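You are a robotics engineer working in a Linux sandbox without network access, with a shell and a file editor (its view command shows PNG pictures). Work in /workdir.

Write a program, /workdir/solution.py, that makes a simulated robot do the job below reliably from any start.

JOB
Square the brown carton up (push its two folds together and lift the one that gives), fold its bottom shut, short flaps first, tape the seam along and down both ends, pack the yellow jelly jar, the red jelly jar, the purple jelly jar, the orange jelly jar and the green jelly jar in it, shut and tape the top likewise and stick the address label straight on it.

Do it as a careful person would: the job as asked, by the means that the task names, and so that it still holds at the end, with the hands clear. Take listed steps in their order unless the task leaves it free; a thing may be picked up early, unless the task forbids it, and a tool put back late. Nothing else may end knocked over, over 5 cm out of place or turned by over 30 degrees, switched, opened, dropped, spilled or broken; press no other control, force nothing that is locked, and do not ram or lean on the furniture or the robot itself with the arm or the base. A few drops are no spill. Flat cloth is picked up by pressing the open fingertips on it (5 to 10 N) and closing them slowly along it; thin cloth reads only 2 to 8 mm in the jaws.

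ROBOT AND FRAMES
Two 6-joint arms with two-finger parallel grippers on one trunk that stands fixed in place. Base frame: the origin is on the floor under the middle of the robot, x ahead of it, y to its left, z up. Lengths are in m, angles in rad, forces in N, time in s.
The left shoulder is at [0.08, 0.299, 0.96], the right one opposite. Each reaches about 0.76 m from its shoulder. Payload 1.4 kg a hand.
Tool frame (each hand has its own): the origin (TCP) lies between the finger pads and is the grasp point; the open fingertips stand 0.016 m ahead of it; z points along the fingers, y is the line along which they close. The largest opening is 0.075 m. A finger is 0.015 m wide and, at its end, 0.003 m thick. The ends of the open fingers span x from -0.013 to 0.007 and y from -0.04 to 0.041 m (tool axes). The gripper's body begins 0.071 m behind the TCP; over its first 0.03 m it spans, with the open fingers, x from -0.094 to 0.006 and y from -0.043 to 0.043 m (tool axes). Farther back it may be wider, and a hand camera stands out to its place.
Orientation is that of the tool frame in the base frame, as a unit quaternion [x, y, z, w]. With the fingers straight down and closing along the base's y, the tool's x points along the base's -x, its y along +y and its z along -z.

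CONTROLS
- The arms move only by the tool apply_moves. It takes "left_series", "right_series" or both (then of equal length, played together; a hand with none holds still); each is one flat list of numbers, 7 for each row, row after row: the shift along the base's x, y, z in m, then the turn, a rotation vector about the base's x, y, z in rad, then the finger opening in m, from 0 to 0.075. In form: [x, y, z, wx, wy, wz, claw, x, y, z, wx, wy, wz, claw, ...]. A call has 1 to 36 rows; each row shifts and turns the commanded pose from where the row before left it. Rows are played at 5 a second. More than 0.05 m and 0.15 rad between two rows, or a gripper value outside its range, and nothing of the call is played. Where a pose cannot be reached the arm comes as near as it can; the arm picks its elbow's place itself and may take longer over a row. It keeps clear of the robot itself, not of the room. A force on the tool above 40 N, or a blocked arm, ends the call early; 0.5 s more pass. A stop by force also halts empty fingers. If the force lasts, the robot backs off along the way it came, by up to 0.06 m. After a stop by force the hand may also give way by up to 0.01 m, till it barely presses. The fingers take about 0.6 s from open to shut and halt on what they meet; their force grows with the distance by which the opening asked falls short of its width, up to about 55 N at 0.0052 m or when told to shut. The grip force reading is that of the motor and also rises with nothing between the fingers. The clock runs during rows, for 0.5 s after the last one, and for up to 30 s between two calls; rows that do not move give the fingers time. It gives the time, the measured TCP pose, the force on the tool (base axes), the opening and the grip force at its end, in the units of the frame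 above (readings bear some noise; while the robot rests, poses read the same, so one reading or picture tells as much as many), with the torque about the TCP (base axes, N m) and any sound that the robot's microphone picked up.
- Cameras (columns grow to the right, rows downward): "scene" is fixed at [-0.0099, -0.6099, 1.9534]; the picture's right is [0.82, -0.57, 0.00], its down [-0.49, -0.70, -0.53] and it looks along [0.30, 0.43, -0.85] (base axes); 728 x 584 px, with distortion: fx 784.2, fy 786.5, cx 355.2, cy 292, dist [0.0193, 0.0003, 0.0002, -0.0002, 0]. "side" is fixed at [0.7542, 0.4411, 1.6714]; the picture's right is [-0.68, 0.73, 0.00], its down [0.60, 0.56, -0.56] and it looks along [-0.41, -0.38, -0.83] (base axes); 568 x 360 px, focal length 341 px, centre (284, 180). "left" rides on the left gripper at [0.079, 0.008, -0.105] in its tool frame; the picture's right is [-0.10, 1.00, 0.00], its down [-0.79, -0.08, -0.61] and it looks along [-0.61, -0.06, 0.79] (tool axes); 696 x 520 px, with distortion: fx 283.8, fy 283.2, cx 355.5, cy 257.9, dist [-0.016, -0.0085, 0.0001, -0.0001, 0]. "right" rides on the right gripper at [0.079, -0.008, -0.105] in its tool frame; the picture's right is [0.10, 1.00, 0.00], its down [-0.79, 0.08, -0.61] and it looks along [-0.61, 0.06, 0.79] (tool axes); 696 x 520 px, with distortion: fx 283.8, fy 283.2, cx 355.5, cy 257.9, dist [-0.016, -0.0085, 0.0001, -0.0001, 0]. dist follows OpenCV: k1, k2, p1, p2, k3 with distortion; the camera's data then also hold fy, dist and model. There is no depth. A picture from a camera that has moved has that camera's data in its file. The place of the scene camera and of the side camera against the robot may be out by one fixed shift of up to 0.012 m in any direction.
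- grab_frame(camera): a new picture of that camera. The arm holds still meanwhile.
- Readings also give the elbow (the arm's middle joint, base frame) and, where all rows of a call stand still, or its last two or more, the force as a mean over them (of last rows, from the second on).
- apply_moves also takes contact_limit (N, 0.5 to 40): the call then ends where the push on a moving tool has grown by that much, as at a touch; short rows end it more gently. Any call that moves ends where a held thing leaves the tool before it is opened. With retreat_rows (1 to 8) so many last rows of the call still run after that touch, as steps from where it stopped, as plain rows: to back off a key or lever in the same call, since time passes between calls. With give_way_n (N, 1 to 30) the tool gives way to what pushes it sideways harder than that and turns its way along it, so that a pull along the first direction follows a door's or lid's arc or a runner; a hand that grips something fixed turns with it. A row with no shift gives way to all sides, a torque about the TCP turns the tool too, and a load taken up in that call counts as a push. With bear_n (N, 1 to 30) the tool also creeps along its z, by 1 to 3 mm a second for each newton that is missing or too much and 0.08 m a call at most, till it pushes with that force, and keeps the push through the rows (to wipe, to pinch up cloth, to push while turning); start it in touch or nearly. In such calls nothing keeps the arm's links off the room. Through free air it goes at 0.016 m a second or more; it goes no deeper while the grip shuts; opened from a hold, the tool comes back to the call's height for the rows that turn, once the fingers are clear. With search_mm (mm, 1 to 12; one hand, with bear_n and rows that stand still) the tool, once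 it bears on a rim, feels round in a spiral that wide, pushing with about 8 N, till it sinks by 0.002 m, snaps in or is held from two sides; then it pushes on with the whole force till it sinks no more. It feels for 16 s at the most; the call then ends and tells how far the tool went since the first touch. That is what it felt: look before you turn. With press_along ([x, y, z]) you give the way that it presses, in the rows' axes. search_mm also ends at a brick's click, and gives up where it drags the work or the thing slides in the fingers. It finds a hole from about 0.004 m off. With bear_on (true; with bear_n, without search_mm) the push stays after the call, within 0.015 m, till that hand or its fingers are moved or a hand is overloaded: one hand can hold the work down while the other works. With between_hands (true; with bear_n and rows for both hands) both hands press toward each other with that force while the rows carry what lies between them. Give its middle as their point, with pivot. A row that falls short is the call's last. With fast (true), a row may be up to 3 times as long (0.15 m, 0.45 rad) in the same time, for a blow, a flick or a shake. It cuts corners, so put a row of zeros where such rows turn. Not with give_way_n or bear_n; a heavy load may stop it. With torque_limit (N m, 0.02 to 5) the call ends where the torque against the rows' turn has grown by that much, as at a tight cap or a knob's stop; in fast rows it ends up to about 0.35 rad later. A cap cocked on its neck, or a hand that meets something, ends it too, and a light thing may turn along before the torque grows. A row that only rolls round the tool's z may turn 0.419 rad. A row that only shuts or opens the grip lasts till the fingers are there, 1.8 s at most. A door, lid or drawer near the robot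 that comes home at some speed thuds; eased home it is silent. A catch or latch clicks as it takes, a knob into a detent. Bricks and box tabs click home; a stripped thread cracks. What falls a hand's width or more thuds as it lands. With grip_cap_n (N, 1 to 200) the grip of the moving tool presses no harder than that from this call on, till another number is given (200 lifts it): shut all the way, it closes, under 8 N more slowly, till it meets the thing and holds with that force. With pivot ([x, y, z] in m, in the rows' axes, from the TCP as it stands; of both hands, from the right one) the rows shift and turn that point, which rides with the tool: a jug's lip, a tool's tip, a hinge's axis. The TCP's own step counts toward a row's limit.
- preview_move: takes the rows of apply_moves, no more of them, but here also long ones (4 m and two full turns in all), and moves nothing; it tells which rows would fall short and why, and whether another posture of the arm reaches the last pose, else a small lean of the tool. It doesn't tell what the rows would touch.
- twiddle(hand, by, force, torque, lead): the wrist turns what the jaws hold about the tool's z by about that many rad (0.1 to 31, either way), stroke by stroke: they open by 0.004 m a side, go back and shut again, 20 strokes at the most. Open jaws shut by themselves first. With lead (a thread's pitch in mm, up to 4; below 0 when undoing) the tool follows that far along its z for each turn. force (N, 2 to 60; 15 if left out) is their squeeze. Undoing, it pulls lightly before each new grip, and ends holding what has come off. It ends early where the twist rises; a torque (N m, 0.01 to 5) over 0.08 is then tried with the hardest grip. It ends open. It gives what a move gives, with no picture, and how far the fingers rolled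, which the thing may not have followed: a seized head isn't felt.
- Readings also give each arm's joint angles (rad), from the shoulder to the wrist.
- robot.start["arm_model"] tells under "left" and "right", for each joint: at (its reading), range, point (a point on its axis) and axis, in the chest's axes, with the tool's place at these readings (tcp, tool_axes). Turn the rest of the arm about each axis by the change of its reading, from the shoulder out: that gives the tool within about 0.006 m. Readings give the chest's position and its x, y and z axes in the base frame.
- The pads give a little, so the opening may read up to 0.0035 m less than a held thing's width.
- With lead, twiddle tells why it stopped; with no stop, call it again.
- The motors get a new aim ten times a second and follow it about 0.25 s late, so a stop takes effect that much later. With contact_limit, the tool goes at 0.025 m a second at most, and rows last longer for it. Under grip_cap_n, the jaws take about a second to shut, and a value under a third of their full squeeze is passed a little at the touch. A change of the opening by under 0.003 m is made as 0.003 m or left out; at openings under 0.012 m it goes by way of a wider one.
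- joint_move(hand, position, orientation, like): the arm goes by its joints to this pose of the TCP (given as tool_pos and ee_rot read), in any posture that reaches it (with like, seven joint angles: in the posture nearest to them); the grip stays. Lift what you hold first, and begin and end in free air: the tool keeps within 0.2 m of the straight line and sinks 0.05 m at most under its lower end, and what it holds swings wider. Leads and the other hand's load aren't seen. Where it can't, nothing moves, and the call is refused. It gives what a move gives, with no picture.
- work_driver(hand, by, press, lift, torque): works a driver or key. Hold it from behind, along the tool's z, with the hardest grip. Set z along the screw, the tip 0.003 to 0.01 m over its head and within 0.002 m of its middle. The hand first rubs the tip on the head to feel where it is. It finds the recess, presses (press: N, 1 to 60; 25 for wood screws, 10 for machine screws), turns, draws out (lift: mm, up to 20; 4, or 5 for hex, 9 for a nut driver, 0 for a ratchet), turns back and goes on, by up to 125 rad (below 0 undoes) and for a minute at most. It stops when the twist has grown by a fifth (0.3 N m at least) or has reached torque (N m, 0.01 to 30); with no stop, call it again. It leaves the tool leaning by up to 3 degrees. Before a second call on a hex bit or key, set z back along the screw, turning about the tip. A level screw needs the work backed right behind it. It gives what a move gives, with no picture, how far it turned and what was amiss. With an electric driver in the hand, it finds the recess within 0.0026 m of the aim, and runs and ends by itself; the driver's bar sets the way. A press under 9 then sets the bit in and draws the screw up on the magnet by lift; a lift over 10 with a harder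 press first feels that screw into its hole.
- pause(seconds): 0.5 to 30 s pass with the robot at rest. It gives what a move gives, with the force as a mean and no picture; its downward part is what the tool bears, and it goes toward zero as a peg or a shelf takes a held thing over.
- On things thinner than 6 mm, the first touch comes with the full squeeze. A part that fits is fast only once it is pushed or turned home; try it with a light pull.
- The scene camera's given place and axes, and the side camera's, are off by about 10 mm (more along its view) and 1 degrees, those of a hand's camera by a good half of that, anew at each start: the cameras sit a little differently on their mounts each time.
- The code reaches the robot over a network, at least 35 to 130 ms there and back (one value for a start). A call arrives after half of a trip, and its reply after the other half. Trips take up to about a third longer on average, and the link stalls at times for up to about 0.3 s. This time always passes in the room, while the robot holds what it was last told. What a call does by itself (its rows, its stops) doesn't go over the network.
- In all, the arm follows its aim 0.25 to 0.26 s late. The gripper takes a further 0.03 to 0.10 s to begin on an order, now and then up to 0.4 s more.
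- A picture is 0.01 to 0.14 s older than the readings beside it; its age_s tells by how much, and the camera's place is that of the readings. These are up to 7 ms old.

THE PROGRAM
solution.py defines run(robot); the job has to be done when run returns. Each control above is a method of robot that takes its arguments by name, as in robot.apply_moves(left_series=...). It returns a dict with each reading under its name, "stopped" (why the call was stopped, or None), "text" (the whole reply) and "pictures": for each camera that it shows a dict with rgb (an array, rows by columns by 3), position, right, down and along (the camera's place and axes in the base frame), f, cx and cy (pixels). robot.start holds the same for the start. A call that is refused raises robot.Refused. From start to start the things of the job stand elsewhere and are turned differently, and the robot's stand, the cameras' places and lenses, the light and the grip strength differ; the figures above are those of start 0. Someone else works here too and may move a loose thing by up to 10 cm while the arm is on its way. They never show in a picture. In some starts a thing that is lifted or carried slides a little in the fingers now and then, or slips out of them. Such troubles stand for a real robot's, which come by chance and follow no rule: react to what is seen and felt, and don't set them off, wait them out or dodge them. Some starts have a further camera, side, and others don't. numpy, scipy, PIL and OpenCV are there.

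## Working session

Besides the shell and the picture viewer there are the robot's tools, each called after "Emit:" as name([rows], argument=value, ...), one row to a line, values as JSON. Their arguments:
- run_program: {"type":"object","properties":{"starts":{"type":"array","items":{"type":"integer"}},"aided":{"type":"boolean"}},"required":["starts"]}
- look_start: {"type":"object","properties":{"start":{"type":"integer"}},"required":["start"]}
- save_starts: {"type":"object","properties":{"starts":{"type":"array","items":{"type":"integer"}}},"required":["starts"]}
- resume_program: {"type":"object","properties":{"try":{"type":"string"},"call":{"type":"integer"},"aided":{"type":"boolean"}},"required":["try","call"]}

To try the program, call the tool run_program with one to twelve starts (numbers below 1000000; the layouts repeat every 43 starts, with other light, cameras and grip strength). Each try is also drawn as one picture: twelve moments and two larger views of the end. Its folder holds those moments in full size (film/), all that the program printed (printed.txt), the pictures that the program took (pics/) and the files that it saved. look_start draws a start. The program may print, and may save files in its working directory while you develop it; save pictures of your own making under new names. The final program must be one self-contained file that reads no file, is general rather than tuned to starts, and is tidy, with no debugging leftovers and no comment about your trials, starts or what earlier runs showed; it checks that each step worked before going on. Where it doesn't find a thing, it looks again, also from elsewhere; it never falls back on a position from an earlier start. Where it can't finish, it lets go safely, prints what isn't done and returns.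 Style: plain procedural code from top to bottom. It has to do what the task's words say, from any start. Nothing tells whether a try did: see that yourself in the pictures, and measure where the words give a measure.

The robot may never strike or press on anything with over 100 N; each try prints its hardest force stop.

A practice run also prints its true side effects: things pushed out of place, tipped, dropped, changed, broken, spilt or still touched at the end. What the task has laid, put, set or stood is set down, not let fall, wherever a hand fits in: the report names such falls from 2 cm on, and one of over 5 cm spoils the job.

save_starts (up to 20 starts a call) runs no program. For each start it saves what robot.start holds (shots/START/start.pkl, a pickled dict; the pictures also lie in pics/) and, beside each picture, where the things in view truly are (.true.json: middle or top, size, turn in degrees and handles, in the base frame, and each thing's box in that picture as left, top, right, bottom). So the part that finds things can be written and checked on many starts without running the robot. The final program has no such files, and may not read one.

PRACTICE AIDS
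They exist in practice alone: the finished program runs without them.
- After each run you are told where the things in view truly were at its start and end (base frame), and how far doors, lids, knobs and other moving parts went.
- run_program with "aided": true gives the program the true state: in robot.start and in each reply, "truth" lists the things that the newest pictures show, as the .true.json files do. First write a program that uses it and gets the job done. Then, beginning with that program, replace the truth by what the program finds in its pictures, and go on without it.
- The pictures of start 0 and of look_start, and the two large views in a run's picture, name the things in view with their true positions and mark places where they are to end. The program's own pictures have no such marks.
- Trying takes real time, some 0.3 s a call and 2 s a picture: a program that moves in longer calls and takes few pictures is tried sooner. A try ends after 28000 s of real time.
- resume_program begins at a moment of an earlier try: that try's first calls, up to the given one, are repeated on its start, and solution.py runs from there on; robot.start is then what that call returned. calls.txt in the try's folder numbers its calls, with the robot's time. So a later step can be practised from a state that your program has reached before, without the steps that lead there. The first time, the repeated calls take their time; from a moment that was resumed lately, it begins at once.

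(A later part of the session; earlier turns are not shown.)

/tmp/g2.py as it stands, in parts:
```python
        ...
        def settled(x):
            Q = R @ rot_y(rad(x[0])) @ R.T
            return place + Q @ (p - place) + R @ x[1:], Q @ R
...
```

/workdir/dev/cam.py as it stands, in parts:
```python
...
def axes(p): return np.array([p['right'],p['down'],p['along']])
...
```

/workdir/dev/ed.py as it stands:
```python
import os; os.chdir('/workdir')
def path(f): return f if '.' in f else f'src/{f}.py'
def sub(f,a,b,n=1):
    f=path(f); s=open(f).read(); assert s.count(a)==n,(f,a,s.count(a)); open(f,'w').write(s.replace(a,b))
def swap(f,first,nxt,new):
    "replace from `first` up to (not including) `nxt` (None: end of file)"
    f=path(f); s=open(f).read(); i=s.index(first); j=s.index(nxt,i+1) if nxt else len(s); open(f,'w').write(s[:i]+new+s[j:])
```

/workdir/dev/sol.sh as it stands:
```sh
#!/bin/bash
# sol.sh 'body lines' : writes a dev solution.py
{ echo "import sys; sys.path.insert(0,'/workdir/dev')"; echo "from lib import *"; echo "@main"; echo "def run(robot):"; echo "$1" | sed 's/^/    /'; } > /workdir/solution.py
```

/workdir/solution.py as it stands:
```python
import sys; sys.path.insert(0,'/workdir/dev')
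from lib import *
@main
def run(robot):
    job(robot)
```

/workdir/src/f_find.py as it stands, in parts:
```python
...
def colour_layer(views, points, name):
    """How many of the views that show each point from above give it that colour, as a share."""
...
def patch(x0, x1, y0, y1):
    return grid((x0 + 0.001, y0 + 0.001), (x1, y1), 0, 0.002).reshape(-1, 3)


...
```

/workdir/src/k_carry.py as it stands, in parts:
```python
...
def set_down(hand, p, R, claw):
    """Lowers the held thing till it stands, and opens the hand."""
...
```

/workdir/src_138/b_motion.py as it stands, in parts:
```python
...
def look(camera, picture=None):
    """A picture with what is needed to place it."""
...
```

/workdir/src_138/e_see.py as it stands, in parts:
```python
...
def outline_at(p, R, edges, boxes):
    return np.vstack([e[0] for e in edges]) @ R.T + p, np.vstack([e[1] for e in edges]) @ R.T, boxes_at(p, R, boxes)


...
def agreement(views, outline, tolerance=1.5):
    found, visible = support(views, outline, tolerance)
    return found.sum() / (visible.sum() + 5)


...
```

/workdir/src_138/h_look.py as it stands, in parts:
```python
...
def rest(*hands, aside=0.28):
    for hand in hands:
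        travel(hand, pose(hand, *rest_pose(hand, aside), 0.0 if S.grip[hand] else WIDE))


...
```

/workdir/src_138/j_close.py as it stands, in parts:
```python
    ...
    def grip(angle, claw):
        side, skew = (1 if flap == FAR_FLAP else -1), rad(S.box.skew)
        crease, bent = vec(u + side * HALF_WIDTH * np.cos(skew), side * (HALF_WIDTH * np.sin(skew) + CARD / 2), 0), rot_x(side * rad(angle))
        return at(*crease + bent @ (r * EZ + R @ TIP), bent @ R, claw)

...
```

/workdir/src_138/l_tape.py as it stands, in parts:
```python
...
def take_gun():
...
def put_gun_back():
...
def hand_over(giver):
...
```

```bash
cd /workdir && cat > /tmp/e6.py <<'EOF'
import sys; sys.path.insert(0,'dev')
from ed import sub
sub('l_tape', '''    """Learns from the other cameras' last pictures how the gun has settled in the hand."""''', '''    """Learns from the last pictures of the two cameras that have it in view how the gun has settled in the hand."""''')
sub('l_tape', 'for view in S.views if view["hand"] != hand]', 'for view in S.views if view["hand"] != LEFT]')
sub('l_tape', "settled(x * (score > 0.45))", "settled(x * (score > 0.4))")
sub('l_tape', "    S.gun_place = S.gun_place or gun\n", "    S.gun_place, S.gun_is_out = S.gun_place or gun, True\n")
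sub('l_tape', '''def put_gun_back():
    if S.grip[LEFT]:
        hand_over(LEFT)
        rest(LEFT)
    if not S.grip[RIGHT]:
''', '''def put_gun_back():
    """From whichever hand holds it, or from where it has fallen."""
    if S.grip[LEFT]:
        hand_over(LEFT)
        rest(LEFT)
    elif S.gun_is_out and not S.grip[RIGHT] and S.attempt < 5:
        take_gun()
    if not S.grip[RIGHT]:
''')
sub('l_tape', '''    set_down(RIGHT, p, R, 0.05)
''', '''    set_down(RIGHT, p, R, 0.05)
    S.gun_is_out = False
''')
sub('p_job', '''    if RIGHT in S.untaped:
        put_gun_back()
''', '''    if RIGHT in S.untaped:
        put_gun_back()
        rest(RIGHT)
''') if 0 else None
sub('b_motion', '''    S.bent, S.straddle, S.label_on, S.gun_place, S.attempt = np.zeros(4), STRADDLE, False, None, 0
''', '''    S.bent, S.straddle, S.label_on, S.attempt = np.zeros(4), STRADDLE, False, 0
    S.gun_place, S.gun_is_out = None, False
''')
EOF
python3 /tmp/e6.py; dev/sol.sh "job(robot)"; timeout 500 python3 dev/dry.py 2>&1 | tail -3 | cut -c1-300; cat dev/dry.py | head -60; cat build.py
```

```text
FAIL Trouble('a step failed again and again') persist:67 < job:126 < run:5 < run:133
end 0 1122
travel.l[r0.04 ] travel.r[r0.04 ] together.l[r0.11 ] together.r[r0.04 R-0 ] ease.r[r0.12 ] stand_up.r[r0.10 ] fold.r[r0.04 ] close.l[O-17 B-15] turn_far_flap.r[r0.04 ] let_go_of_flap.r[r0.11 ] let_go_of_flap.l[r0.10 ] close.r[r0.12 O-17 B-15] roll.r[O-5 ] roll.l[O-5 ] lift_off.l[r0.14 ] hand_over.r[
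"dry run of solution.py on a kinematic stand-in: catches reach problems and typos"
import sys,os,pickle,glob,shutil,re
os.makedirs('/tmp/dry/my',exist_ok=True); os.chdir('/tmp/dry'); [os.remove(f) for f in glob.glob('*.*')]
sys.path.insert(0,'/workdir/dev'); import lib; from lib import *
class Fake:
    class Refused(Exception): pass
    def __init__(s,n):
        s.start=pickle.load(open(f'/workdir/shots/{n}/start.pkl','rb')); s.r=dict(s.start); s.t=0; s.pics=s.start['pictures']; s.r.pop('pictures'); s.r['truth']=[]; s.r['stopped']=None; s.r['heard']='rip'
    def sync(s):
        for h in HANDS:
            p,R=S.command[h]; q=inverse(h,p,R)[0]
            if S.aim[h][3].any() or S.load[h][0]: q=q-torques(h,q,S.aim[h][3])/STIFFNESS
            k=SIDE[h]; p,R=forward(h,q)
            s.r[h+'_joint angles']=[-k*q[0],q[1],0,q[2],q[3],k*q[4]+np.pi/2,-k*q[5]]; s.r[h+'_tool_pos']=p.tolist(); s.r[h+'_ee_rot']=Rotation.from_matrix(R).as_quat().tolist(); s.r[h+'_opening']=S.aim[h][2]; S.joints[h]=q
        S.reply=s.r
    def apply_moves(s,**k): s.r['time_s']+=0.5+max(len(v) for n,v in k.items() if 'series' in n)/35; return s.r
    def joint_move(s,**k): return s.r
    def pause(s,**k): return s.r
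    def grab_frame(s,camera): return {**s.r,'pictures':{camera:s.pics[camera]}}
F=Fake(os.environ.get("START",17)); _p=lib._play; W={}
def _play(rows,**k):
    fn=[f.function for f in inspect.stack(0)[2:] if f.function not in('move','move_both','push_with','shift','settle','play')][0]
    for h,v in rows.items():
        for i in list(range(0,len(v),3))+[len(v)-1]:
            o=rows[OTHER[h]][i] if OTHER[h] in rows else S.aim[OTHER[h]]; g=pose_balls(h,v[i])
            m=W.setdefault((fn,h[0]),[9]*4)
            for j,x in enumerate((reserve(h,*v[i][:2]),gaps(g,ROBOT_BOXES).min(),gaps(g,[],pose_balls(OTHER[h],o)).min(),gaps(g,thing_boxes()+(carton_boxes() if os.environ.get('CB') else [])).min())): m[j]=min(m[j],x)
    r=_p(rows,**k); F.sync(); return r
lib._play=_play; _i=lib.init
def init(*a,**k): _i(*a,**k); F.sync()
lib.init=init
def _c(name,**a): S.heard+='rip'; return getattr(F,name)(**a)
lib._call=_c
lib.call=lib._call; lib.S.swaying=False; lib.snap=lambda:None
lib.follow_carton=lambda v,b,*a:(b,0.7+b.skew*1e-3); _pin=lib.pin_lip; lib.pin_lip=lambda *a:_pin(*a) or True
lib.has_moved=lambda *a:False; lib.see_carton=lambda *a,**k:0; lib.see_thing=lambda *a,**k:True; lib.tape_missing=lambda h:lib.look_from(h,*END_VIEW[h]) and False; lib.see_gun=lambda h:None; lib.S.views=[]; lib.whiteness=lambda v,p,R:float(p[2]>0.83); lib.holds=lambda h,a,b:S.aim[h][2]<0.01 and (b>0.01 or sys._getframe(2).f_code.co_name not in ("busy","fold_shut","fold_short_flaps") or S.box.under<45 and (h==RIGHT or S.box.flaps[2]<5))
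def report(): return ' '.join(f"{f}.{h}[{'r%.2f '%m[0]*int(m[0]<0.15)}{'R%.0f '%(m[1]*1e3)*int(m[1]<0)}{'O%.0f '%(m[2]*1e3)*int(m[2]<0)}{'B%.0f'%(m[3]*1e3)*int(m[3]<0.003)}]" for (f,h),m in W.items() if m[0]<0.15 or min(m[1:3])<0 or m[3]<0.003)
if __name__=='__main__':
    g={}; exec(open(sys.argv[1] if len(sys.argv)>1 else '/workdir/solution.py').read(),g); g['run'](F)
    t=open('log.txt').read() if os.path.exists('log.txt') else ''
    print(t if os.environ.get('V') else '\n'.join([l for l in t.split('\n') if '!' in l or 'FAIL' in l or l[:3]=='end'][-6:])); print(report())
import glob,re,ast
s=''.join(open(f).read() for f in sorted(glob.glob('/workdir/src/*.py')))
s=''.join(l for l in s.splitlines(True) if not l.lstrip().startswith('note('))
ast.parse(s); assert not re.search(r'\b(note|truth|tsum|herr|terr)\(',s)
open('/workdir/solution.py','w').write(s); print(len(s.splitlines()),'lines; longest',max(map(len,s.splitlines())))
t=ast.parse(s); names=[n.id for n in ast.walk(t) if isinstance(n,ast.Name) and isinstance(n.ctx,ast.Load)]
defs=[n.name for n in t.body if isinstance(n,ast.FunctionDef)]+[x.id for n in t.body if isinstance(n,ast.Assign) for tg in n.targets for x in ast.walk(tg) if isinstance(x,ast.Name)]
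print('unused',[d for d in defs if d not in names],'twice',{d for d in defs if defs.count(d)>1})
```

```bash
cd /workdir && cat > /tmp/e7.py <<'EOF'
import sys; sys.path.insert(0,'dev')
from ed import sub
sub('o_label', '''    if agreement([look(camera) for camera in CAMERAS], outline_at(label.p, label.R, [LABEL_EDGES], [FEEDER]), 3) > 0.5:
''', '''    if still_on_feeder(label):
''')
sub('o_label', '''def label_grip(label):''', '''def still_on_feeder(label):
    return agreement([look(camera) for camera in CAMERAS], outline_at(label.p, label.R, [LABEL_EDGES], [FEEDER]), 3) > 0.5


def seen_on_carton(views):
    spots = S.box.middle + (patch(-0.045, 0.045, -0.03, 0.03) + (0, LABEL_LANE, CARD)) @ S.box.axes.T
    return any(colour_layer([view], spots[None], "white").mean() > 0.35 for view in views)


def label_grip(label):''')
sub('o_label', '''    spots = S.box.middle + (patch(-0.045, 0.045, -0.03, 0.03) + (0, LABEL_LANE, CARD)) @ S.box.axes.T
    if max(colour_layer([v], spots[None], "white").mean() for v in (view, S.views[-1])) < 0.4:
''', '''    if not seen_on_carton([view, *S.views]):
''')
EOF
python3 /tmp/e7.py; sed -i 's/lib.whiteness=lambda v,p,R:float(p\[2\]>0.83)/lib.still_on_feeder=lambda l:False; lib.seen_on_carton=lambda v:True/' dev/dry.py; grep -n whiteness dev/*.py src/*.py | cut -c1-150; timeout 500 python3 dev/dry.py 2>&1 | tail -3 | cut -c1-200
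```

```text
dev/quick.py:19:for k,v in dict(move_both=move_both,travel=travel,where=lambda h:S.aim[h][:2],settle=no,see_carton=lambda *a:0,note=no,holds=lambda *a
end 0 905
travel.l[r0.04 ] travel.r[r0.04 ] together.l[r0.11 ] together.r[r0.04 R-0 ] stand_up.r[r0.10 ] fold.r[r0.04 ] close.l[O-17 B-15] turn_far_flap.r[r0.04 ] let_go_of_flap.r[r0.11 ] let_go_of_flap.l[r0.10
```

```bash
cd /workdir && ls && cat solution.py && wc -l src/*.py && cat dev/sol.sh && cat build.py && ls runs | tail -20
```

```text
build.py
cache
dev
last.sh
lay.py
logs.sh
pics
runs
shots
solution.py
src
src_133
src_134
src_135
src_137
src_138
start0
two.sh
v
z.sh
import sys; sys.path.insert(0,'/workdir/dev')
from lib import *
@main
def run(robot):
    job(robot)
   246 src/a_base.py
   315 src/b_motion.py
   110 src/c_room.py
    37 src/d_carton.py
   174 src/e_see.py
   229 src/f_find.py
    65 src/g_plan.py
    84 src/h_look.py
   234 src/i_open.py
   295 src/j_close.py
   109 src/k_carry.py
   280 src/l_tape.py
    45 src/m_turn.py
   219 src/n_jars.py
   113 src/o_label.py
   177 src/p_job.py
  2732 total
#!/bin/bash
# sol.sh 'body lines' : writes a dev solution.py
{ echo "import sys; sys.path.insert(0,'/workdir/dev')"; echo "from lib import *"; echo "@main"; echo "def run(robot):"; echo "$1" | sed 's/^/    /'; } > /workdir/solution.py
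import glob,re,ast
s=''.join(open(f).read() for f in sorted(glob.glob('/workdir/src/*.py')))
s=''.join(l for l in s.splitlines(True) if not l.lstrip().startswith('note('))
ast.parse(s); assert not re.search(r'\b(note|truth|tsum|herr|terr)\(',s)
open('/workdir/solution.py','w').write(s); print(len(s.splitlines()),'lines; longest',max(map(len,s.splitlines())))
t=ast.parse(s); names=[n.id for n in ast.walk(t) if isinstance(n,ast.Name) and isinstance(n.ctx,ast.Load)]
defs=[n.name for n in t.body if isinstance(n,ast.FunctionDef)]+[x.id for n in t.body if isinstance(n,ast.Assign) for tg in n.targets for x in ast.walk(tg) if isinstance(x,ast.Name)]
print('unused',[d for d in defs if d not in names],'twice',{d for d in defs if defs.count(d)>1})
137_start243
137_start245
137_start246
137_start251
137_start252
137_start254
137_start256
137_start257
138_start193
138_start246
138_start252
138_start301
138_start303
138_start304
138_start305
138_start306
138_start311
138_start314
138_start319
138_start320
```

```bash
cd /workdir && cp -r src src_139 && dev/sol.sh "job(robot)" && python3 dev/dry.py | tail -3; df -h . | tail -1
```

```text
end 0 905
travel.l[r0.04 ] travel.r[r0.04 ] together.l[r0.11 ] together.r[r0.04 R-0 ] stand_up.r[r0.10 ] fold.r[r0.04 ] close.l[O-17 B-15] turn_far_flap.r[r0.04 ] let_go_of_flap.r[r0.11 ] let_go_of_flap.l[r0.10 ] close.r[r0.12 O-17 B-15] roll.r[O-5 ] roll.l[O-5 ] lift_off.l[r0.14 ] hand_over.r[O-17 ] hand_over.l[O-17 ] set_down.r[B-14] take_jar.l[r0.14 ] pack_jar.l[r0.04 ] set_down.l[B-14] take_jar.r[r0.04 ] pack_jar.r[r0.04 ] take_label.l[B-3]
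/dev/vda        252G  5.0G   77G   7% /
```

Emit:
run_program(starts=[246,305,320,350,352,353,367,373,376,377,378,379], aided=true)

```text
start 246: the program ran to its end; ended at 1277 s after 869 calls; force stops 0; side effects: none; picture: runs/139_start246/film.png
truly, at the start (base frame, m): brown carton middle [0.475, 0.134, 0.742], turned -62.0 degrees; jelly jar middle [0.388, 0.313, 0.772], turned -133.0 degrees; brown carton inside top [0.436, 0.113, 0.818], turned -62.0 degrees; jelly jar middle [0.505, 0.564, 0.772], turned -158.0 degrees; jelly jar middle [0.455, 0.438, 0.772], turned 78.0 degrees; jelly jar middle [0.414, -0.473, 0.772], turned -64.0 degrees; jelly jar middle [0.571, -0.388, 0.772], turned 41.0 degrees; address label middle [0.609, 0.344, 0.815], turned -70.0 degrees; brown carton front bottom flap middle [0.397, 0.092, 0.742], turned to 0.0 degrees (shut 90.0, open 0.0); brown carton back bottom flap middle [0.468, -0.04, 0.751], turned to 0.0 degrees (shut 90.0, open 0.0); brown carton left bottom flap middle [0.384, 0.125, 0.748], turned to 0.0 degrees (shut 90.0, open 0.0); brown carton right bottom flap middle [0.488, -0.069, 0.744], turned to -0.0 degrees (shut 90.0, open 0.0); brown carton back wall middle [0.546, 0.002, 0.751], turned to 178.0 degrees (shut 90.0, open 0.0); brown carton left wall middle [0.459, 0.165, 0.748], turned to 2.0 degrees (shut 90.0, open 0.0); brown carton right wall middle [0.563, -0.029, 0.744], turned to 2.0 degrees (shut 90.0, open 0.0); red tape gun middle [0.52, -0.228, 0.769], turned 3.0 degrees
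truly, at the end (base frame, m): brown carton middle [0.526, -0.099, 0.792], turned -158.0 degrees; jelly jar middle [0.561, 0.015, 0.78], turned 67.0 degrees; brown carton inside top [0.498, -0.028, 0.748], turned -158.0 degrees; jelly jar middle [0.422, -0.041, 0.78], turned 104.0 degrees; jelly jar middle [0.492, -0.014, 0.776], turned -112.0 degrees; jelly jar middle [0.475, -0.086, 0.78], turned 67.0 degrees; jelly jar middle [0.54, -0.058, 0.779], turned 72.0 degrees; address label middle [0.486, -0.007, 0.846], turned -68.0 degrees; brown carton right top flap middle [0.427, -0.056, 0.839], turned to 89.9 degrees (shut 90.0, open 0.0); brown carton right wall middle [0.392, -0.071, 0.792], turned to 88.5 degrees (shut 90.0, open 0.0); brown carton front top flap middle [0.512, -0.064, 0.843], turned to 90.0 degrees (shut 90.0, open 0.0); red tape gun middle [0.524, -0.228, 0.769], turned 3.0 degrees; brown carton back wall middle [0.465, 0.042, 0.792], turned to 91.5 degrees (shut 90.0, open 0.0); brown carton back top flap middle [0.48, 0.006, 0.843], turned to 90.2 degrees (shut 90.0, open 0.0); brown carton front bottom flap middle [0.512, -0.064, 0.742], turned to 90.0 degrees (shut 90.0, open 0.0); brown carton left top flap middle [0.564, -0.002, 0.839], turned to 89.9 degrees (shut 90.0, open 0.0)
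truly, parts that move: brown carton front bottom flap turns from 90 (shut) to 0 (open) degrees: 0 at the start, -9.8 to 90.3 on the way, 90 at the end; brown carton back bottom flap turns from 90 (shut) to 0 (open) degrees: 0 at the start, -11.4 to 90.3 on the way, 90 at the end; brown carton left bottom flap turns from 90 (shut) to 0 (open) degrees: 0 at the start, 0 to 94.7 on the way, 89.7 at the end; brown carton right bottom flap turns from 90 (shut) to 0 (open) degrees: -0 at the start, -0.1 to 98.2 on the way, 89.7 at the end; brown carton back wall turns from 90 (shut) to 0 (open) degrees: 178 at the start, 71.3 to 178 on the way, 91.5 at the end; brown carton left wall turns from 90 (shut) to 0 (open) degrees: 2 at the start, 2 to 108.7 on the way, 88.5 at the end; brown carton right wall turns from 90 (shut) to 0 (open) degrees: 2 at the start, 2 to 93.9 on the way, 88.5 at the end; brown carton left top flap turns from 90 (shut) to 0 (open) degrees: 0 at the start, -0.9 to 104 on the way, 89.9 at the end
pack jar: the purple jar is no longer between the fingers

start 305: the program ran to its end; ended at 1299 s after 850 calls; force stops 0; side effects: none; picture: runs/139_start305/film.png
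truly, at the start (base frame, m): brown carton middle [0.416, 0.067, 0.742], turned -65.0 degrees; jelly jar middle [0.46, 0.36, 0.772], turned 28.0 degrees; brown carton inside top [0.376, 0.047, 0.818], turned -65.0 degrees; jelly jar middle [0.375, 0.329, 0.772], turned -161.0 degrees; jelly jar middle [0.466, 0.452, 0.772], turned -132.0 degrees; jelly jar middle [0.463, -0.444, 0.772], turned 30.0 degrees; jelly jar middle [0.35, -0.408, 0.772], turned 159.0 degrees; address label middle [0.58, 0.339, 0.815], turned -92.0 degrees; parcel twine middle [0.61, -0.44, 0.778], turned -90.0 degrees; red tape gun middle [0.536, -0.251, 0.769], turned 9.0 degrees; brown carton right bottom flap middle [0.418, -0.137, 0.744], turned to -0.0 degrees (shut 90.0, open 0.0); brown carton back bottom flap middle [0.4, -0.107, 0.751], turned to 0.0 degrees (shut 90.0, open 0.0); gift tag box middle [0.57, 0.585, 0.755], turned -82.0 degrees
truly, at the end (base frame, m): brown carton middle [0.5, -0.11, 0.792], turned -160.0 degrees; jelly jar middle [0.538, 0.002, 0.78], turned 141.0 degrees; brown carton inside top [0.473, -0.038, 0.748], turned -160.0 degrees; jelly jar middle [0.395, -0.056, 0.78], turned -148.0 degrees; jelly jar middle [0.467, -0.024, 0.776], turned 49.0 degrees; jelly jar middle [0.448, -0.093, 0.78], turned 110.0 degrees; address label middle [0.458, -0.015, 0.846], turned -69.0 degrees; brown carton right top flap middle [0.401, -0.063, 0.839], turned to 89.9 degrees (shut 90.0, open 0.0); brown carton right wall middle [0.366, -0.078, 0.792], turned to 88.3 degrees (shut 90.0, open 0.0); brown carton front top flap middle [0.486, -0.074, 0.843], turned to 90.0 degrees (shut 90.0, open 0.0); brown carton back wall middle [0.442, 0.033, 0.792], turned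 to 91.7 degrees (shut 90.0, open 0.0); brown carton back top flap middle [0.455, -0.003, 0.843], turned to 90.2 degrees (shut 90.0, open 0.0); red tape gun middle [0.541, -0.25, 0.769], turned 9.0 degrees; brown carton front bottom flap middle [0.486, -0.074, 0.742], turned to 90.0 degrees (shut 90.0, open 0.0); label feeder middle [0.606, 0.338, 0.777], turned -92.0 degrees; brown carton left top flap middle [0.54, -0.014, 0.839], turned to 89.9 degrees (shut 90.0, open 0.0)
truly, parts that move: brown carton right bottom flap turns from 90 (shut) to 0 (open) degrees: -0 at the start, -1.5 to 103.7 on the way, 89.7 at the end; brown carton back bottom flap turns from 90 (shut) to 0 (open) degrees: 0 at the start, -12.5 to 90.3 on the way, 90 at the end; brown carton left wall turns from 90 (shut) to 0 (open) degrees: 2 at the start, 2 to 111.4 on the way, 88.3 at the end; brown carton left top flap turns from 90 (shut) to 0 (open) degrees: 0 at the start, -0.7 to 108.6 on the way, 89.9 at the end; brown carton front top flap turns from 90 (shut) to 0 (open) degrees: 0 at the start, -22.6 to 90.3 on the way, 90 at the end; brown carton left bottom flap turns from 90 (shut) to 0 (open) degrees: 0 at the start, 0 to 96.8 on the way, 89.7 at the end; brown carton front bottom flap turns from 90 (shut) to 0 (open) degrees: 0 at the start, -10.2 to 90.3 on the way, 90 at the end; brown carton back wall turns from 90 (shut) to 0 (open) degrees: 178 at the start, 68.6 to 178 on the way, 91.7 at the end

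start 320: the program ran to its end; ended at 1489 s after 1032 calls; force stops 0; side effects: none; picture: runs/139_start320/film.png
truly, at the start (base frame, m): brown carton middle [0.445, -0.015, 0.742], turned -90.0 degrees; jelly jar middle [0.467, 0.13, 0.772], turned 1.0 degrees; brown carton inside top [0.4, -0.015, 0.818], turned -90.0 degrees; jelly jar middle [0.424, 0.219, 0.772], turned 160.0 degrees; jelly jar middle [0.413, 0.328, 0.772], turned 97.0 degrees; jelly jar middle [0.313, -0.53, 0.772], turned 24.0 degrees; jelly jar middle [0.51, -0.565, 0.772], turned -152.0 degrees; address label middle [0.54, 0.205, 0.815], turned -90.0 degrees; red tape gun middle [0.489, -0.403, 0.769], turned 5.0 degrees; brown carton right bottom flap middle [0.36, -0.2, 0.744], turned to -0.0 degrees (shut 90.0, open 0.0); gift tag box middle [0.57, 0.435, 0.755], turned -82.0 degrees; brown carton back bottom flap middle [0.356, -0.165, 0.751], turned to 0.0 degrees (shut 90.0, open 0.0); brown carton right wall middle [0.445, -0.2, 0.744], turned to 2.0 degrees (shut 90.0, open 0.0); parcel twine middle [0.61, -0.59, 0.778], turned -90.0 degrees; brown carton back wall middle [0.445, -0.165, 0.751], turned to 178.0 degrees (shut 90.0, open 0.0); label feeder middle [0.566, 0.205, 0.777], turned -90.0 degrees
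truly, at the end (base frame, m): brown carton middle [0.536, -0.152, 0.792], turned -160.0 degrees; brown carton inside top [0.509, -0.08, 0.748], turned -160.0 degrees; jelly jar middle [0.434, -0.095, 0.78], turned 12.0 degrees; jelly jar middle [0.504, -0.064, 0.776], turned -66.0 degrees; jelly jar middle [0.483, -0.138, 0.78], turned 164.0 degrees; jelly jar middle [0.558, -0.108, 0.779], turned -111.0 degrees; address label middle [0.494, -0.057, 0.845], turned -70.0 degrees; brown carton right top flap middle [0.438, -0.105, 0.839], turned to 89.9 degrees (shut 90.0, open 0.0); brown carton right wall middle [0.402, -0.119, 0.792], turned to 88.3 degrees (shut 90.0, open 0.0); brown carton front top flap middle [0.522, -0.116, 0.843], turned to 90.0 degrees (shut 90.0, open 0.0); red tape gun middle [0.489, -0.403, 0.769], turned 5.0 degrees; brown carton back top flap middle [0.492, -0.045, 0.843], turned to 90.2 degrees (shut 90.0, open 0.0); label feeder middle [0.566, 0.205, 0.777], turned -90.0 degrees; brown carton back wall middle [0.479, -0.009, 0.792], turned to 91.7 degrees (shut 90.0, open 0.0); brown carton front bottom flap middle [0.522, -0.116, 0.742], turned to 90.0 degrees (shut 90.0, open 0.0); gift tag box middle [0.57, 0.435, 0.755], turned -82.0 degrees
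truly, parts that move: brown carton right bottom flap turns from 90 (shut) to 0 (open) degrees: -0 at the start, -1.1 to 100.9 on the way, 89.7 at the end; brown carton back bottom flap turns from 90 (shut) to 0 (open) degrees: 0 at the start, -12.4 to 90.3 on the way, 90 at the end; brown carton right wall turns from 90 (shut) to 0 (open) degrees: 2 at the start, 2 to 91.2 on the way, 88.3 at the end; brown carton back wall turns from 90 (shut) to 0 (open) degrees: 178 at the start, 71.4 to 178 on the way, 91.7 at the end; brown carton right top flap turns from 90 (shut) to 0 (open) degrees: -0 at the start, -0 to 109.7 on the way, 89.9 at the end; brown carton back top flap turns from 90 (shut) to 0 (open) degrees: 0 at the start, -7.7 to 90.3 on the way, 90.2 at the end; brown carton left bottom flap turns from 90 (shut) to 0 (open) degrees: 0 at the start, 0 to 94.1 on the way, 89.7 at the end; brown carton left wall turns from 90 (shut) to 0 (open) degrees: 2 at the start, 2 to 108.6 on the way, 88.3 at the end
pack jar: a move was stopped (stopped in row 5 (right hand): the held thing left the tool; the commanded pose is now the measured one)
pack jar: a move was stopped (stopped in row 5 (right hand): the held thing left the tool; the commanded pose is now the measured one)
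shut and tape: a move was stopped (stopped in row 24 (right hand): the held thing left the tool; the commanded pose is now the measured one)

start 350: the program ran to its end; ended at 1463 s after 1070 calls; force stops 0; side effects: none; picture: runs/139_start350/film.png
truly, at the start (base frame, m): jelly jar middle [0.404, 0.309, 0.772], turned -67.0 degrees; brown carton inside top [0.45, 0.135, 0.818], turned -90.0 degrees; jelly jar middle [0.388, 0.486, 0.772], turned -109.0 degrees; jelly jar middle [0.435, 0.399, 0.772], turned 92.0 degrees; jelly jar middle [0.544, -0.376, 0.772], turned -138.0 degrees; jelly jar middle [0.374, -0.433, 0.772], turned 126.0 degrees; address label middle [0.59, 0.355, 0.815], turned -90.0 degrees; red tape gun middle [0.539, -0.253, 0.769], turned 5.0 degrees; parcel twine middle [0.66, -0.44, 0.778], turned -90.0 degrees; brown carton right bottom flap middle [0.41, -0.05, 0.744], turned to -0.0 degrees (shut 90.0, open 0.0)
truly, at the end (base frame, m): brown carton middle [0.506, -0.01, 0.792], turned -118.0 degrees; jelly jar middle [0.461, 0.098, 0.78], turned -167.0 degrees; brown carton inside top [0.438, 0.027, 0.748], turned -118.0 degrees; jelly jar middle [0.388, -0.035, 0.78], turned -78.0 degrees; jelly jar middle [0.422, 0.034, 0.776], turned -41.0 degrees; jelly jar middle [0.459, -0.03, 0.779], turned -62.0 degrees; jelly jar middle [0.494, 0.039, 0.779], turned -58.0 degrees; address label middle [0.59, 0.355, 0.815], turned -90.0 degrees; red tape gun middle [0.39, -0.422, 0.781], turned 11.0 degrees; brown carton back top flap middle [0.395, 0.045, 0.866], turned to 52.8 degrees (shut 90.0, open 0.0); brown carton left top flap middle [0.473, 0.089, 0.84], turned to 88.5 degrees (shut 90.0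, open 0.0); brown carton right wall middle [0.384, -0.074, 0.792], turned to 88.1 degrees (shut 90.0, open 0.0); brown carton back wall middle [0.368, 0.059, 0.792], turned to 91.9 degrees (shut 90.0, open 0.0); brown carton right top flap middle [0.401, -0.04, 0.84], turned to 88.5 degrees (shut 90.0, open 0.0); brown carton left wall middle [0.49, 0.123, 0.792], turned to 88.1 degrees (shut 90.0, open 0.0); brown carton front top flap middle [0.479, 0.005, 0.866], turned to 52.6 degrees (shut 90.0, open 0.0)
truly, parts that move: brown carton right bottom flap turns from 90 (shut) to 0 (open) degrees: -0 at the start, -1.2 to 100 on the way, 89.7 at the end; brown carton left bottom flap turns from 90 (shut) to 0 (open) degrees: 0 at the start, 0 to 96.8 on the way, 89.7 at the end; brown carton front bottom flap turns from 90 (shut) to 0 (open) degrees: 0 at the start, -8 to 90.3 on the way, 90 at the end; brown carton left wall turns from 90 (shut) to 0 (open) degrees: 2 at the start, 2 to 108 on the way, 88.1 at the end; brown carton left top flap turns from 90 (shut) to 0 (open) degrees: 0 at the start, -0.6 to 103.8 on the way, 88.5 at the end; brown carton front top flap turns from 90 (shut) to 0 (open) degrees: 0 at the start, -12.7 to 90.3 on the way, 52.6 at the end; brown carton back bottom flap turns from 90 (shut) to 0 (open) degrees: 0 at the start, -13 to 90.3 on the way, 90 at the end; brown carton right wall turns from 90 (shut) to 0 (open) degrees: 2 at the start, 2 to 92.6 on the way, 88.1 at the end
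shut and tape: a move was stopped (stopped in row 5 (right hand): the held thing left the tool; the commanded pose is now the measured one)
shut and tape: the tape gun is not to be seen
shut and tape: the tape gun is not to be seen
shut and tape: the tape gun is not to be seen
shut and tape: the tape gun is not to be seen
shut and tape: the tape gun is not to be seen
shut and tape: the tape gun is not to be seen

start 352: the program ran to its end; ended at 1318 s after 889 calls; force stops 0; side effects: none; picture: runs/139_start352/film.png
truly, at the start (base frame, m): brown carton middle [0.495, 0.035, 0.742], turned -90.0 degrees; jelly jar middle [0.493, 0.191, 0.772], turned -1.0 degrees; brown carton inside top [0.45, 0.035, 0.818], turned -90.0 degrees; jelly jar middle [0.366, 0.319, 0.772], turned 104.0 degrees; jelly jar middle [0.477, 0.387, 0.772], turned -10.0 degrees; jelly jar middle [0.358, -0.485, 0.772], turned -152.0 degrees; jelly jar middle [0.504, -0.492, 0.772], turned -132.0 degrees; address label middle [0.59, 0.255, 0.815], turned -90.0 degrees; red tape gun middle [0.539, -0.353, 0.769], turned 5.0 degrees; brown carton right bottom flap middle [0.41, -0.15, 0.744], turned to -0.0 degrees (shut 90.0, open 0.0); brown carton back bottom flap middle [0.406, -0.115, 0.751], turned to 0.0 degrees (shut 90.0, open 0.0); gift tag box middle [0.62, 0.485, 0.755], turned -82.0 degrees; parcel twine middle [0.66, -0.54, 0.778], turned -90.0 degrees; brown carton back wall middle [0.495, -0.115, 0.751], turned to 178.0 degrees (shut 90.0, open 0.0)
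truly, at the end (base frame, m): brown carton middle [0.535, -0.12, 0.792], turned -158.0 degrees; jelly jar middle [0.568, -0.006, 0.78], turned 101.0 degrees; jelly jar middle [0.431, -0.064, 0.78], turned 122.0 degrees; jelly jar middle [0.497, -0.033, 0.776], turned -179.0 degrees; jelly jar middle [0.485, -0.103, 0.779], turned -15.0 degrees; jelly jar middle [0.559, -0.075, 0.779], turned -70.0 degrees; address label middle [0.493, -0.027, 0.846], turned -69.0 degrees; brown carton right top flap middle [0.436, -0.076, 0.839], turned to 89.9 degrees (shut 90.0, open 0.0); brown carton right wall middle [0.401, -0.091, 0.792], turned to 88.7 degrees (shut 90.0, open 0.0); brown carton front top flap middle [0.521, -0.084, 0.843], turned to 89.9 degrees (shut 90.0, open 0.0); brown carton back top flap middle [0.489, -0.014, 0.843], turned to 90.2 degrees (shut 90.0, open 0.0); red tape gun middle [0.541, -0.355, 0.769], turned 6.0 degrees; brown carton back wall middle [0.475, 0.022, 0.792], turned to 91.3 degrees (shut 90.0, open 0.0); label feeder middle [0.616, 0.255, 0.777], turned -90.0 degrees; brown carton left top flap middle [0.574, -0.022, 0.839], turned to 89.9 degrees (shut 90.0, open 0.0)
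truly, parts that move: brown carton right bottom flap turns from 90 (shut) to 0 (open) degrees: -0 at the start, -0 to 104 on the way, 89.7 at the end; brown carton back bottom flap turns from 90 (shut) to 0 (open) degrees: 0 at the start, -13 to 90.3 on the way, 90 at the end; brown carton back wall turns from 90 (shut) to 0 (open) degrees: 178 at the start, 71 to 178 on the way, 91.3 at the end; brown carton left bottom flap turns from 90 (shut) to 0 (open) degrees: 0 at the start, 0 to 95.9 on the way, 89.7 at the end; brown carton right wall turns from 90 (shut) to 0 (open) degrees: 2 at the start, 2 to 93.5 on the way, 88.7 at the end; brown carton right top flap turns from 90 (shut) to 0 (open) degrees: -0 at the start, -0 to 109.7 on the way, 89.9 at the end; brown carton front bottom flap turns from 90 (shut) to 0 (open) degrees: 0 at the start, -10.4 to 90.3 on the way, 90 at the end; brown carton left wall turns from 90 (shut) to 0 (open) degrees: 2 at the start, 2 to 109 on the way, 88.7 at the end

start 353: the program ran to its end; ended at 1404 s after 889 calls; force stops 0; side effects: none; picture: runs/139_start353/film.png
truly, at the start (base frame, m): brown carton middle [0.514, 0.071, 0.742], turned -89.0 degrees; jelly jar middle [0.685, 0.17, 0.772], turned -162.0 degrees; brown carton inside top [0.469, 0.07, 0.818], turned -89.0 degrees; jelly jar middle [0.431, 0.469, 0.772], turned 148.0 degrees; jelly jar middle [0.516, 0.43, 0.772], turned -135.0 degrees; jelly jar middle [0.407, -0.455, 0.772], turned -170.0 degrees; jelly jar middle [0.484, -0.506, 0.772], turned -65.0 degrees; address label middle [0.509, 0.27, 0.815], turned -99.0 degrees; brown carton left bottom flap middle [0.428, 0.105, 0.748], turned to 0.0 degrees (shut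 90.0, open 0.0); brown carton front bottom flap middle [0.425, 0.07, 0.742], turned to 0.0 degrees (shut 90.0, open 0.0); label feeder middle [0.535, 0.266, 0.777], turned -99.0 degrees; brown carton left wall middle [0.513, 0.106, 0.748], turned to 2.0 degrees (shut 90.0, open 0.0); brown carton left top flap middle [0.598, 0.106, 0.748], turned to 0.0 degrees (shut 90.0, open 0.0); brown carton back bottom flap middle [0.426, -0.08, 0.751], turned to 0.0 degrees (shut 90.0, open 0.0); brown carton front top flap middle [0.602, 0.071, 0.742], turned to 0.0 degrees (shut 90.0, open 0.0); red tape gun middle [0.546, -0.297, 0.769], turned 11.0 degrees
truly, at the end (base frame, m): brown carton middle [0.522, -0.134, 0.792], turned -160.0 degrees; jelly jar middle [0.558, -0.023, 0.78], turned 30.0 degrees; jelly jar middle [0.417, -0.075, 0.78], turned 122.0 degrees; jelly jar middle [0.489, -0.047, 0.776], turned -11.0 degrees; jelly jar middle [0.473, -0.115, 0.779], turned -47.0 degrees; jelly jar middle [0.547, -0.088, 0.779], turned -4.0 degrees; address label middle [0.481, -0.04, 0.845], turned -70.0 degrees; brown carton right top flap middle [0.424, -0.086, 0.839], turned to 89.9 degrees (shut 90.0, open 0.0); brown carton right wall middle [0.388, -0.1, 0.792], turned to 88.1 degrees (shut 90.0, open 0.0); brown carton front top flap middle [0.509, -0.098, 0.843], turned to 90.0 degrees (shut 90.0, open 0.0); label feeder middle [0.535, 0.266, 0.777], turned -99.0 degrees; brown carton back top flap middle [0.478, -0.027, 0.843], turned to 90.2 degrees (shut 90.0, open 0.0); red tape gun middle [0.546, -0.299, 0.769], turned 12.0 degrees; brown carton back wall middle [0.465, 0.009, 0.792], turned to 91.9 degrees (shut 90.0, open 0.0); brown carton front bottom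 flap middle [0.509, -0.098, 0.742], turned to 90.0 degrees (shut 90.0, open 0.0); brown carton left top flap middle [0.563, -0.038, 0.839], turned to 89.9 degrees (shut 90.0, open 0.0)
truly, parts that move: brown carton left bottom flap turns from 90 (shut) to 0 (open) degrees: 0 at the start, 0 to 99.7 on the way, 89.7 at the end; brown carton front bottom flap turns from 90 (shut) to 0 (open) degrees: 0 at the start, -10.7 to 90.3 on the way, 90 at the end; brown carton left wall turns from 90 (shut) to 0 (open) degrees: 2 at the start, 2 to 110.3 on the way, 88.1 at the end; brown carton left top flap turns from 90 (shut) to 0 (open) degrees: 0 at the start, -0.8 to 109 on the way, 89.9 at the end; brown carton back bottom flap turns from 90 (shut) to 0 (open) degrees: 0 at the start, -14 to 90.3 on the way, 90 at the end; brown carton front top flap turns from 90 (shut) to 0 (open) degrees: 0 at the start, -12.3 to 90.3 on the way, 90 at the end; brown carton right bottom flap turns from 90 (shut) to 0 (open) degrees: -0 at the start, -1.6 to 107.5 on the way, 89.7 at the end; brown carton right wall turns from 90 (shut) to 0 (open) degrees: 2 at the start, 2 to 110.3 on the way, 88.1 at the end

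start 367: the program ran to its end; ended at 1897 s after 1267 calls; force stops 0; side effects: none; picture: runs/139_start367/film.png
truly, at the start (base frame, m): brown carton middle [0.405, 0.157, 0.742], turned -70.0 degrees; jelly jar middle [0.577, 0.444, 0.772], turned -117.0 degrees; brown carton inside top [0.363, 0.141, 0.818], turned -70.0 degrees; jelly jar middle [0.491, 0.373, 0.772], turned -78.0 degrees; jelly jar middle [0.473, 0.448, 0.772], turned -176.0 degrees; jelly jar middle [0.392, -0.538, 0.772], turned -51.0 degrees; jelly jar middle [0.462, -0.402, 0.772], turned -53.0 degrees; address label middle [0.586, 0.25, 0.815], turned -95.0 degrees; red tape gun middle [0.501, -0.274, 0.769], turned -5.0 degrees; parcel twine middle [0.61, -0.49, 0.778], turned -90.0 degrees; gift tag box middle [0.57, 0.535, 0.755], turned -82.0 degrees; brown carton right bottom flap middle [0.389, -0.046, 0.744], turned to -0.0 degrees (shut 90.0, open 0.0); brown carton left bottom flap middle [0.313, 0.16, 0.748], turned to 0.0 degrees (shut 90.0, open 0.0); brown carton left wall middle [0.393, 0.19, 0.748], turned to 2.0 degrees (shut 90.0, open 0.0)
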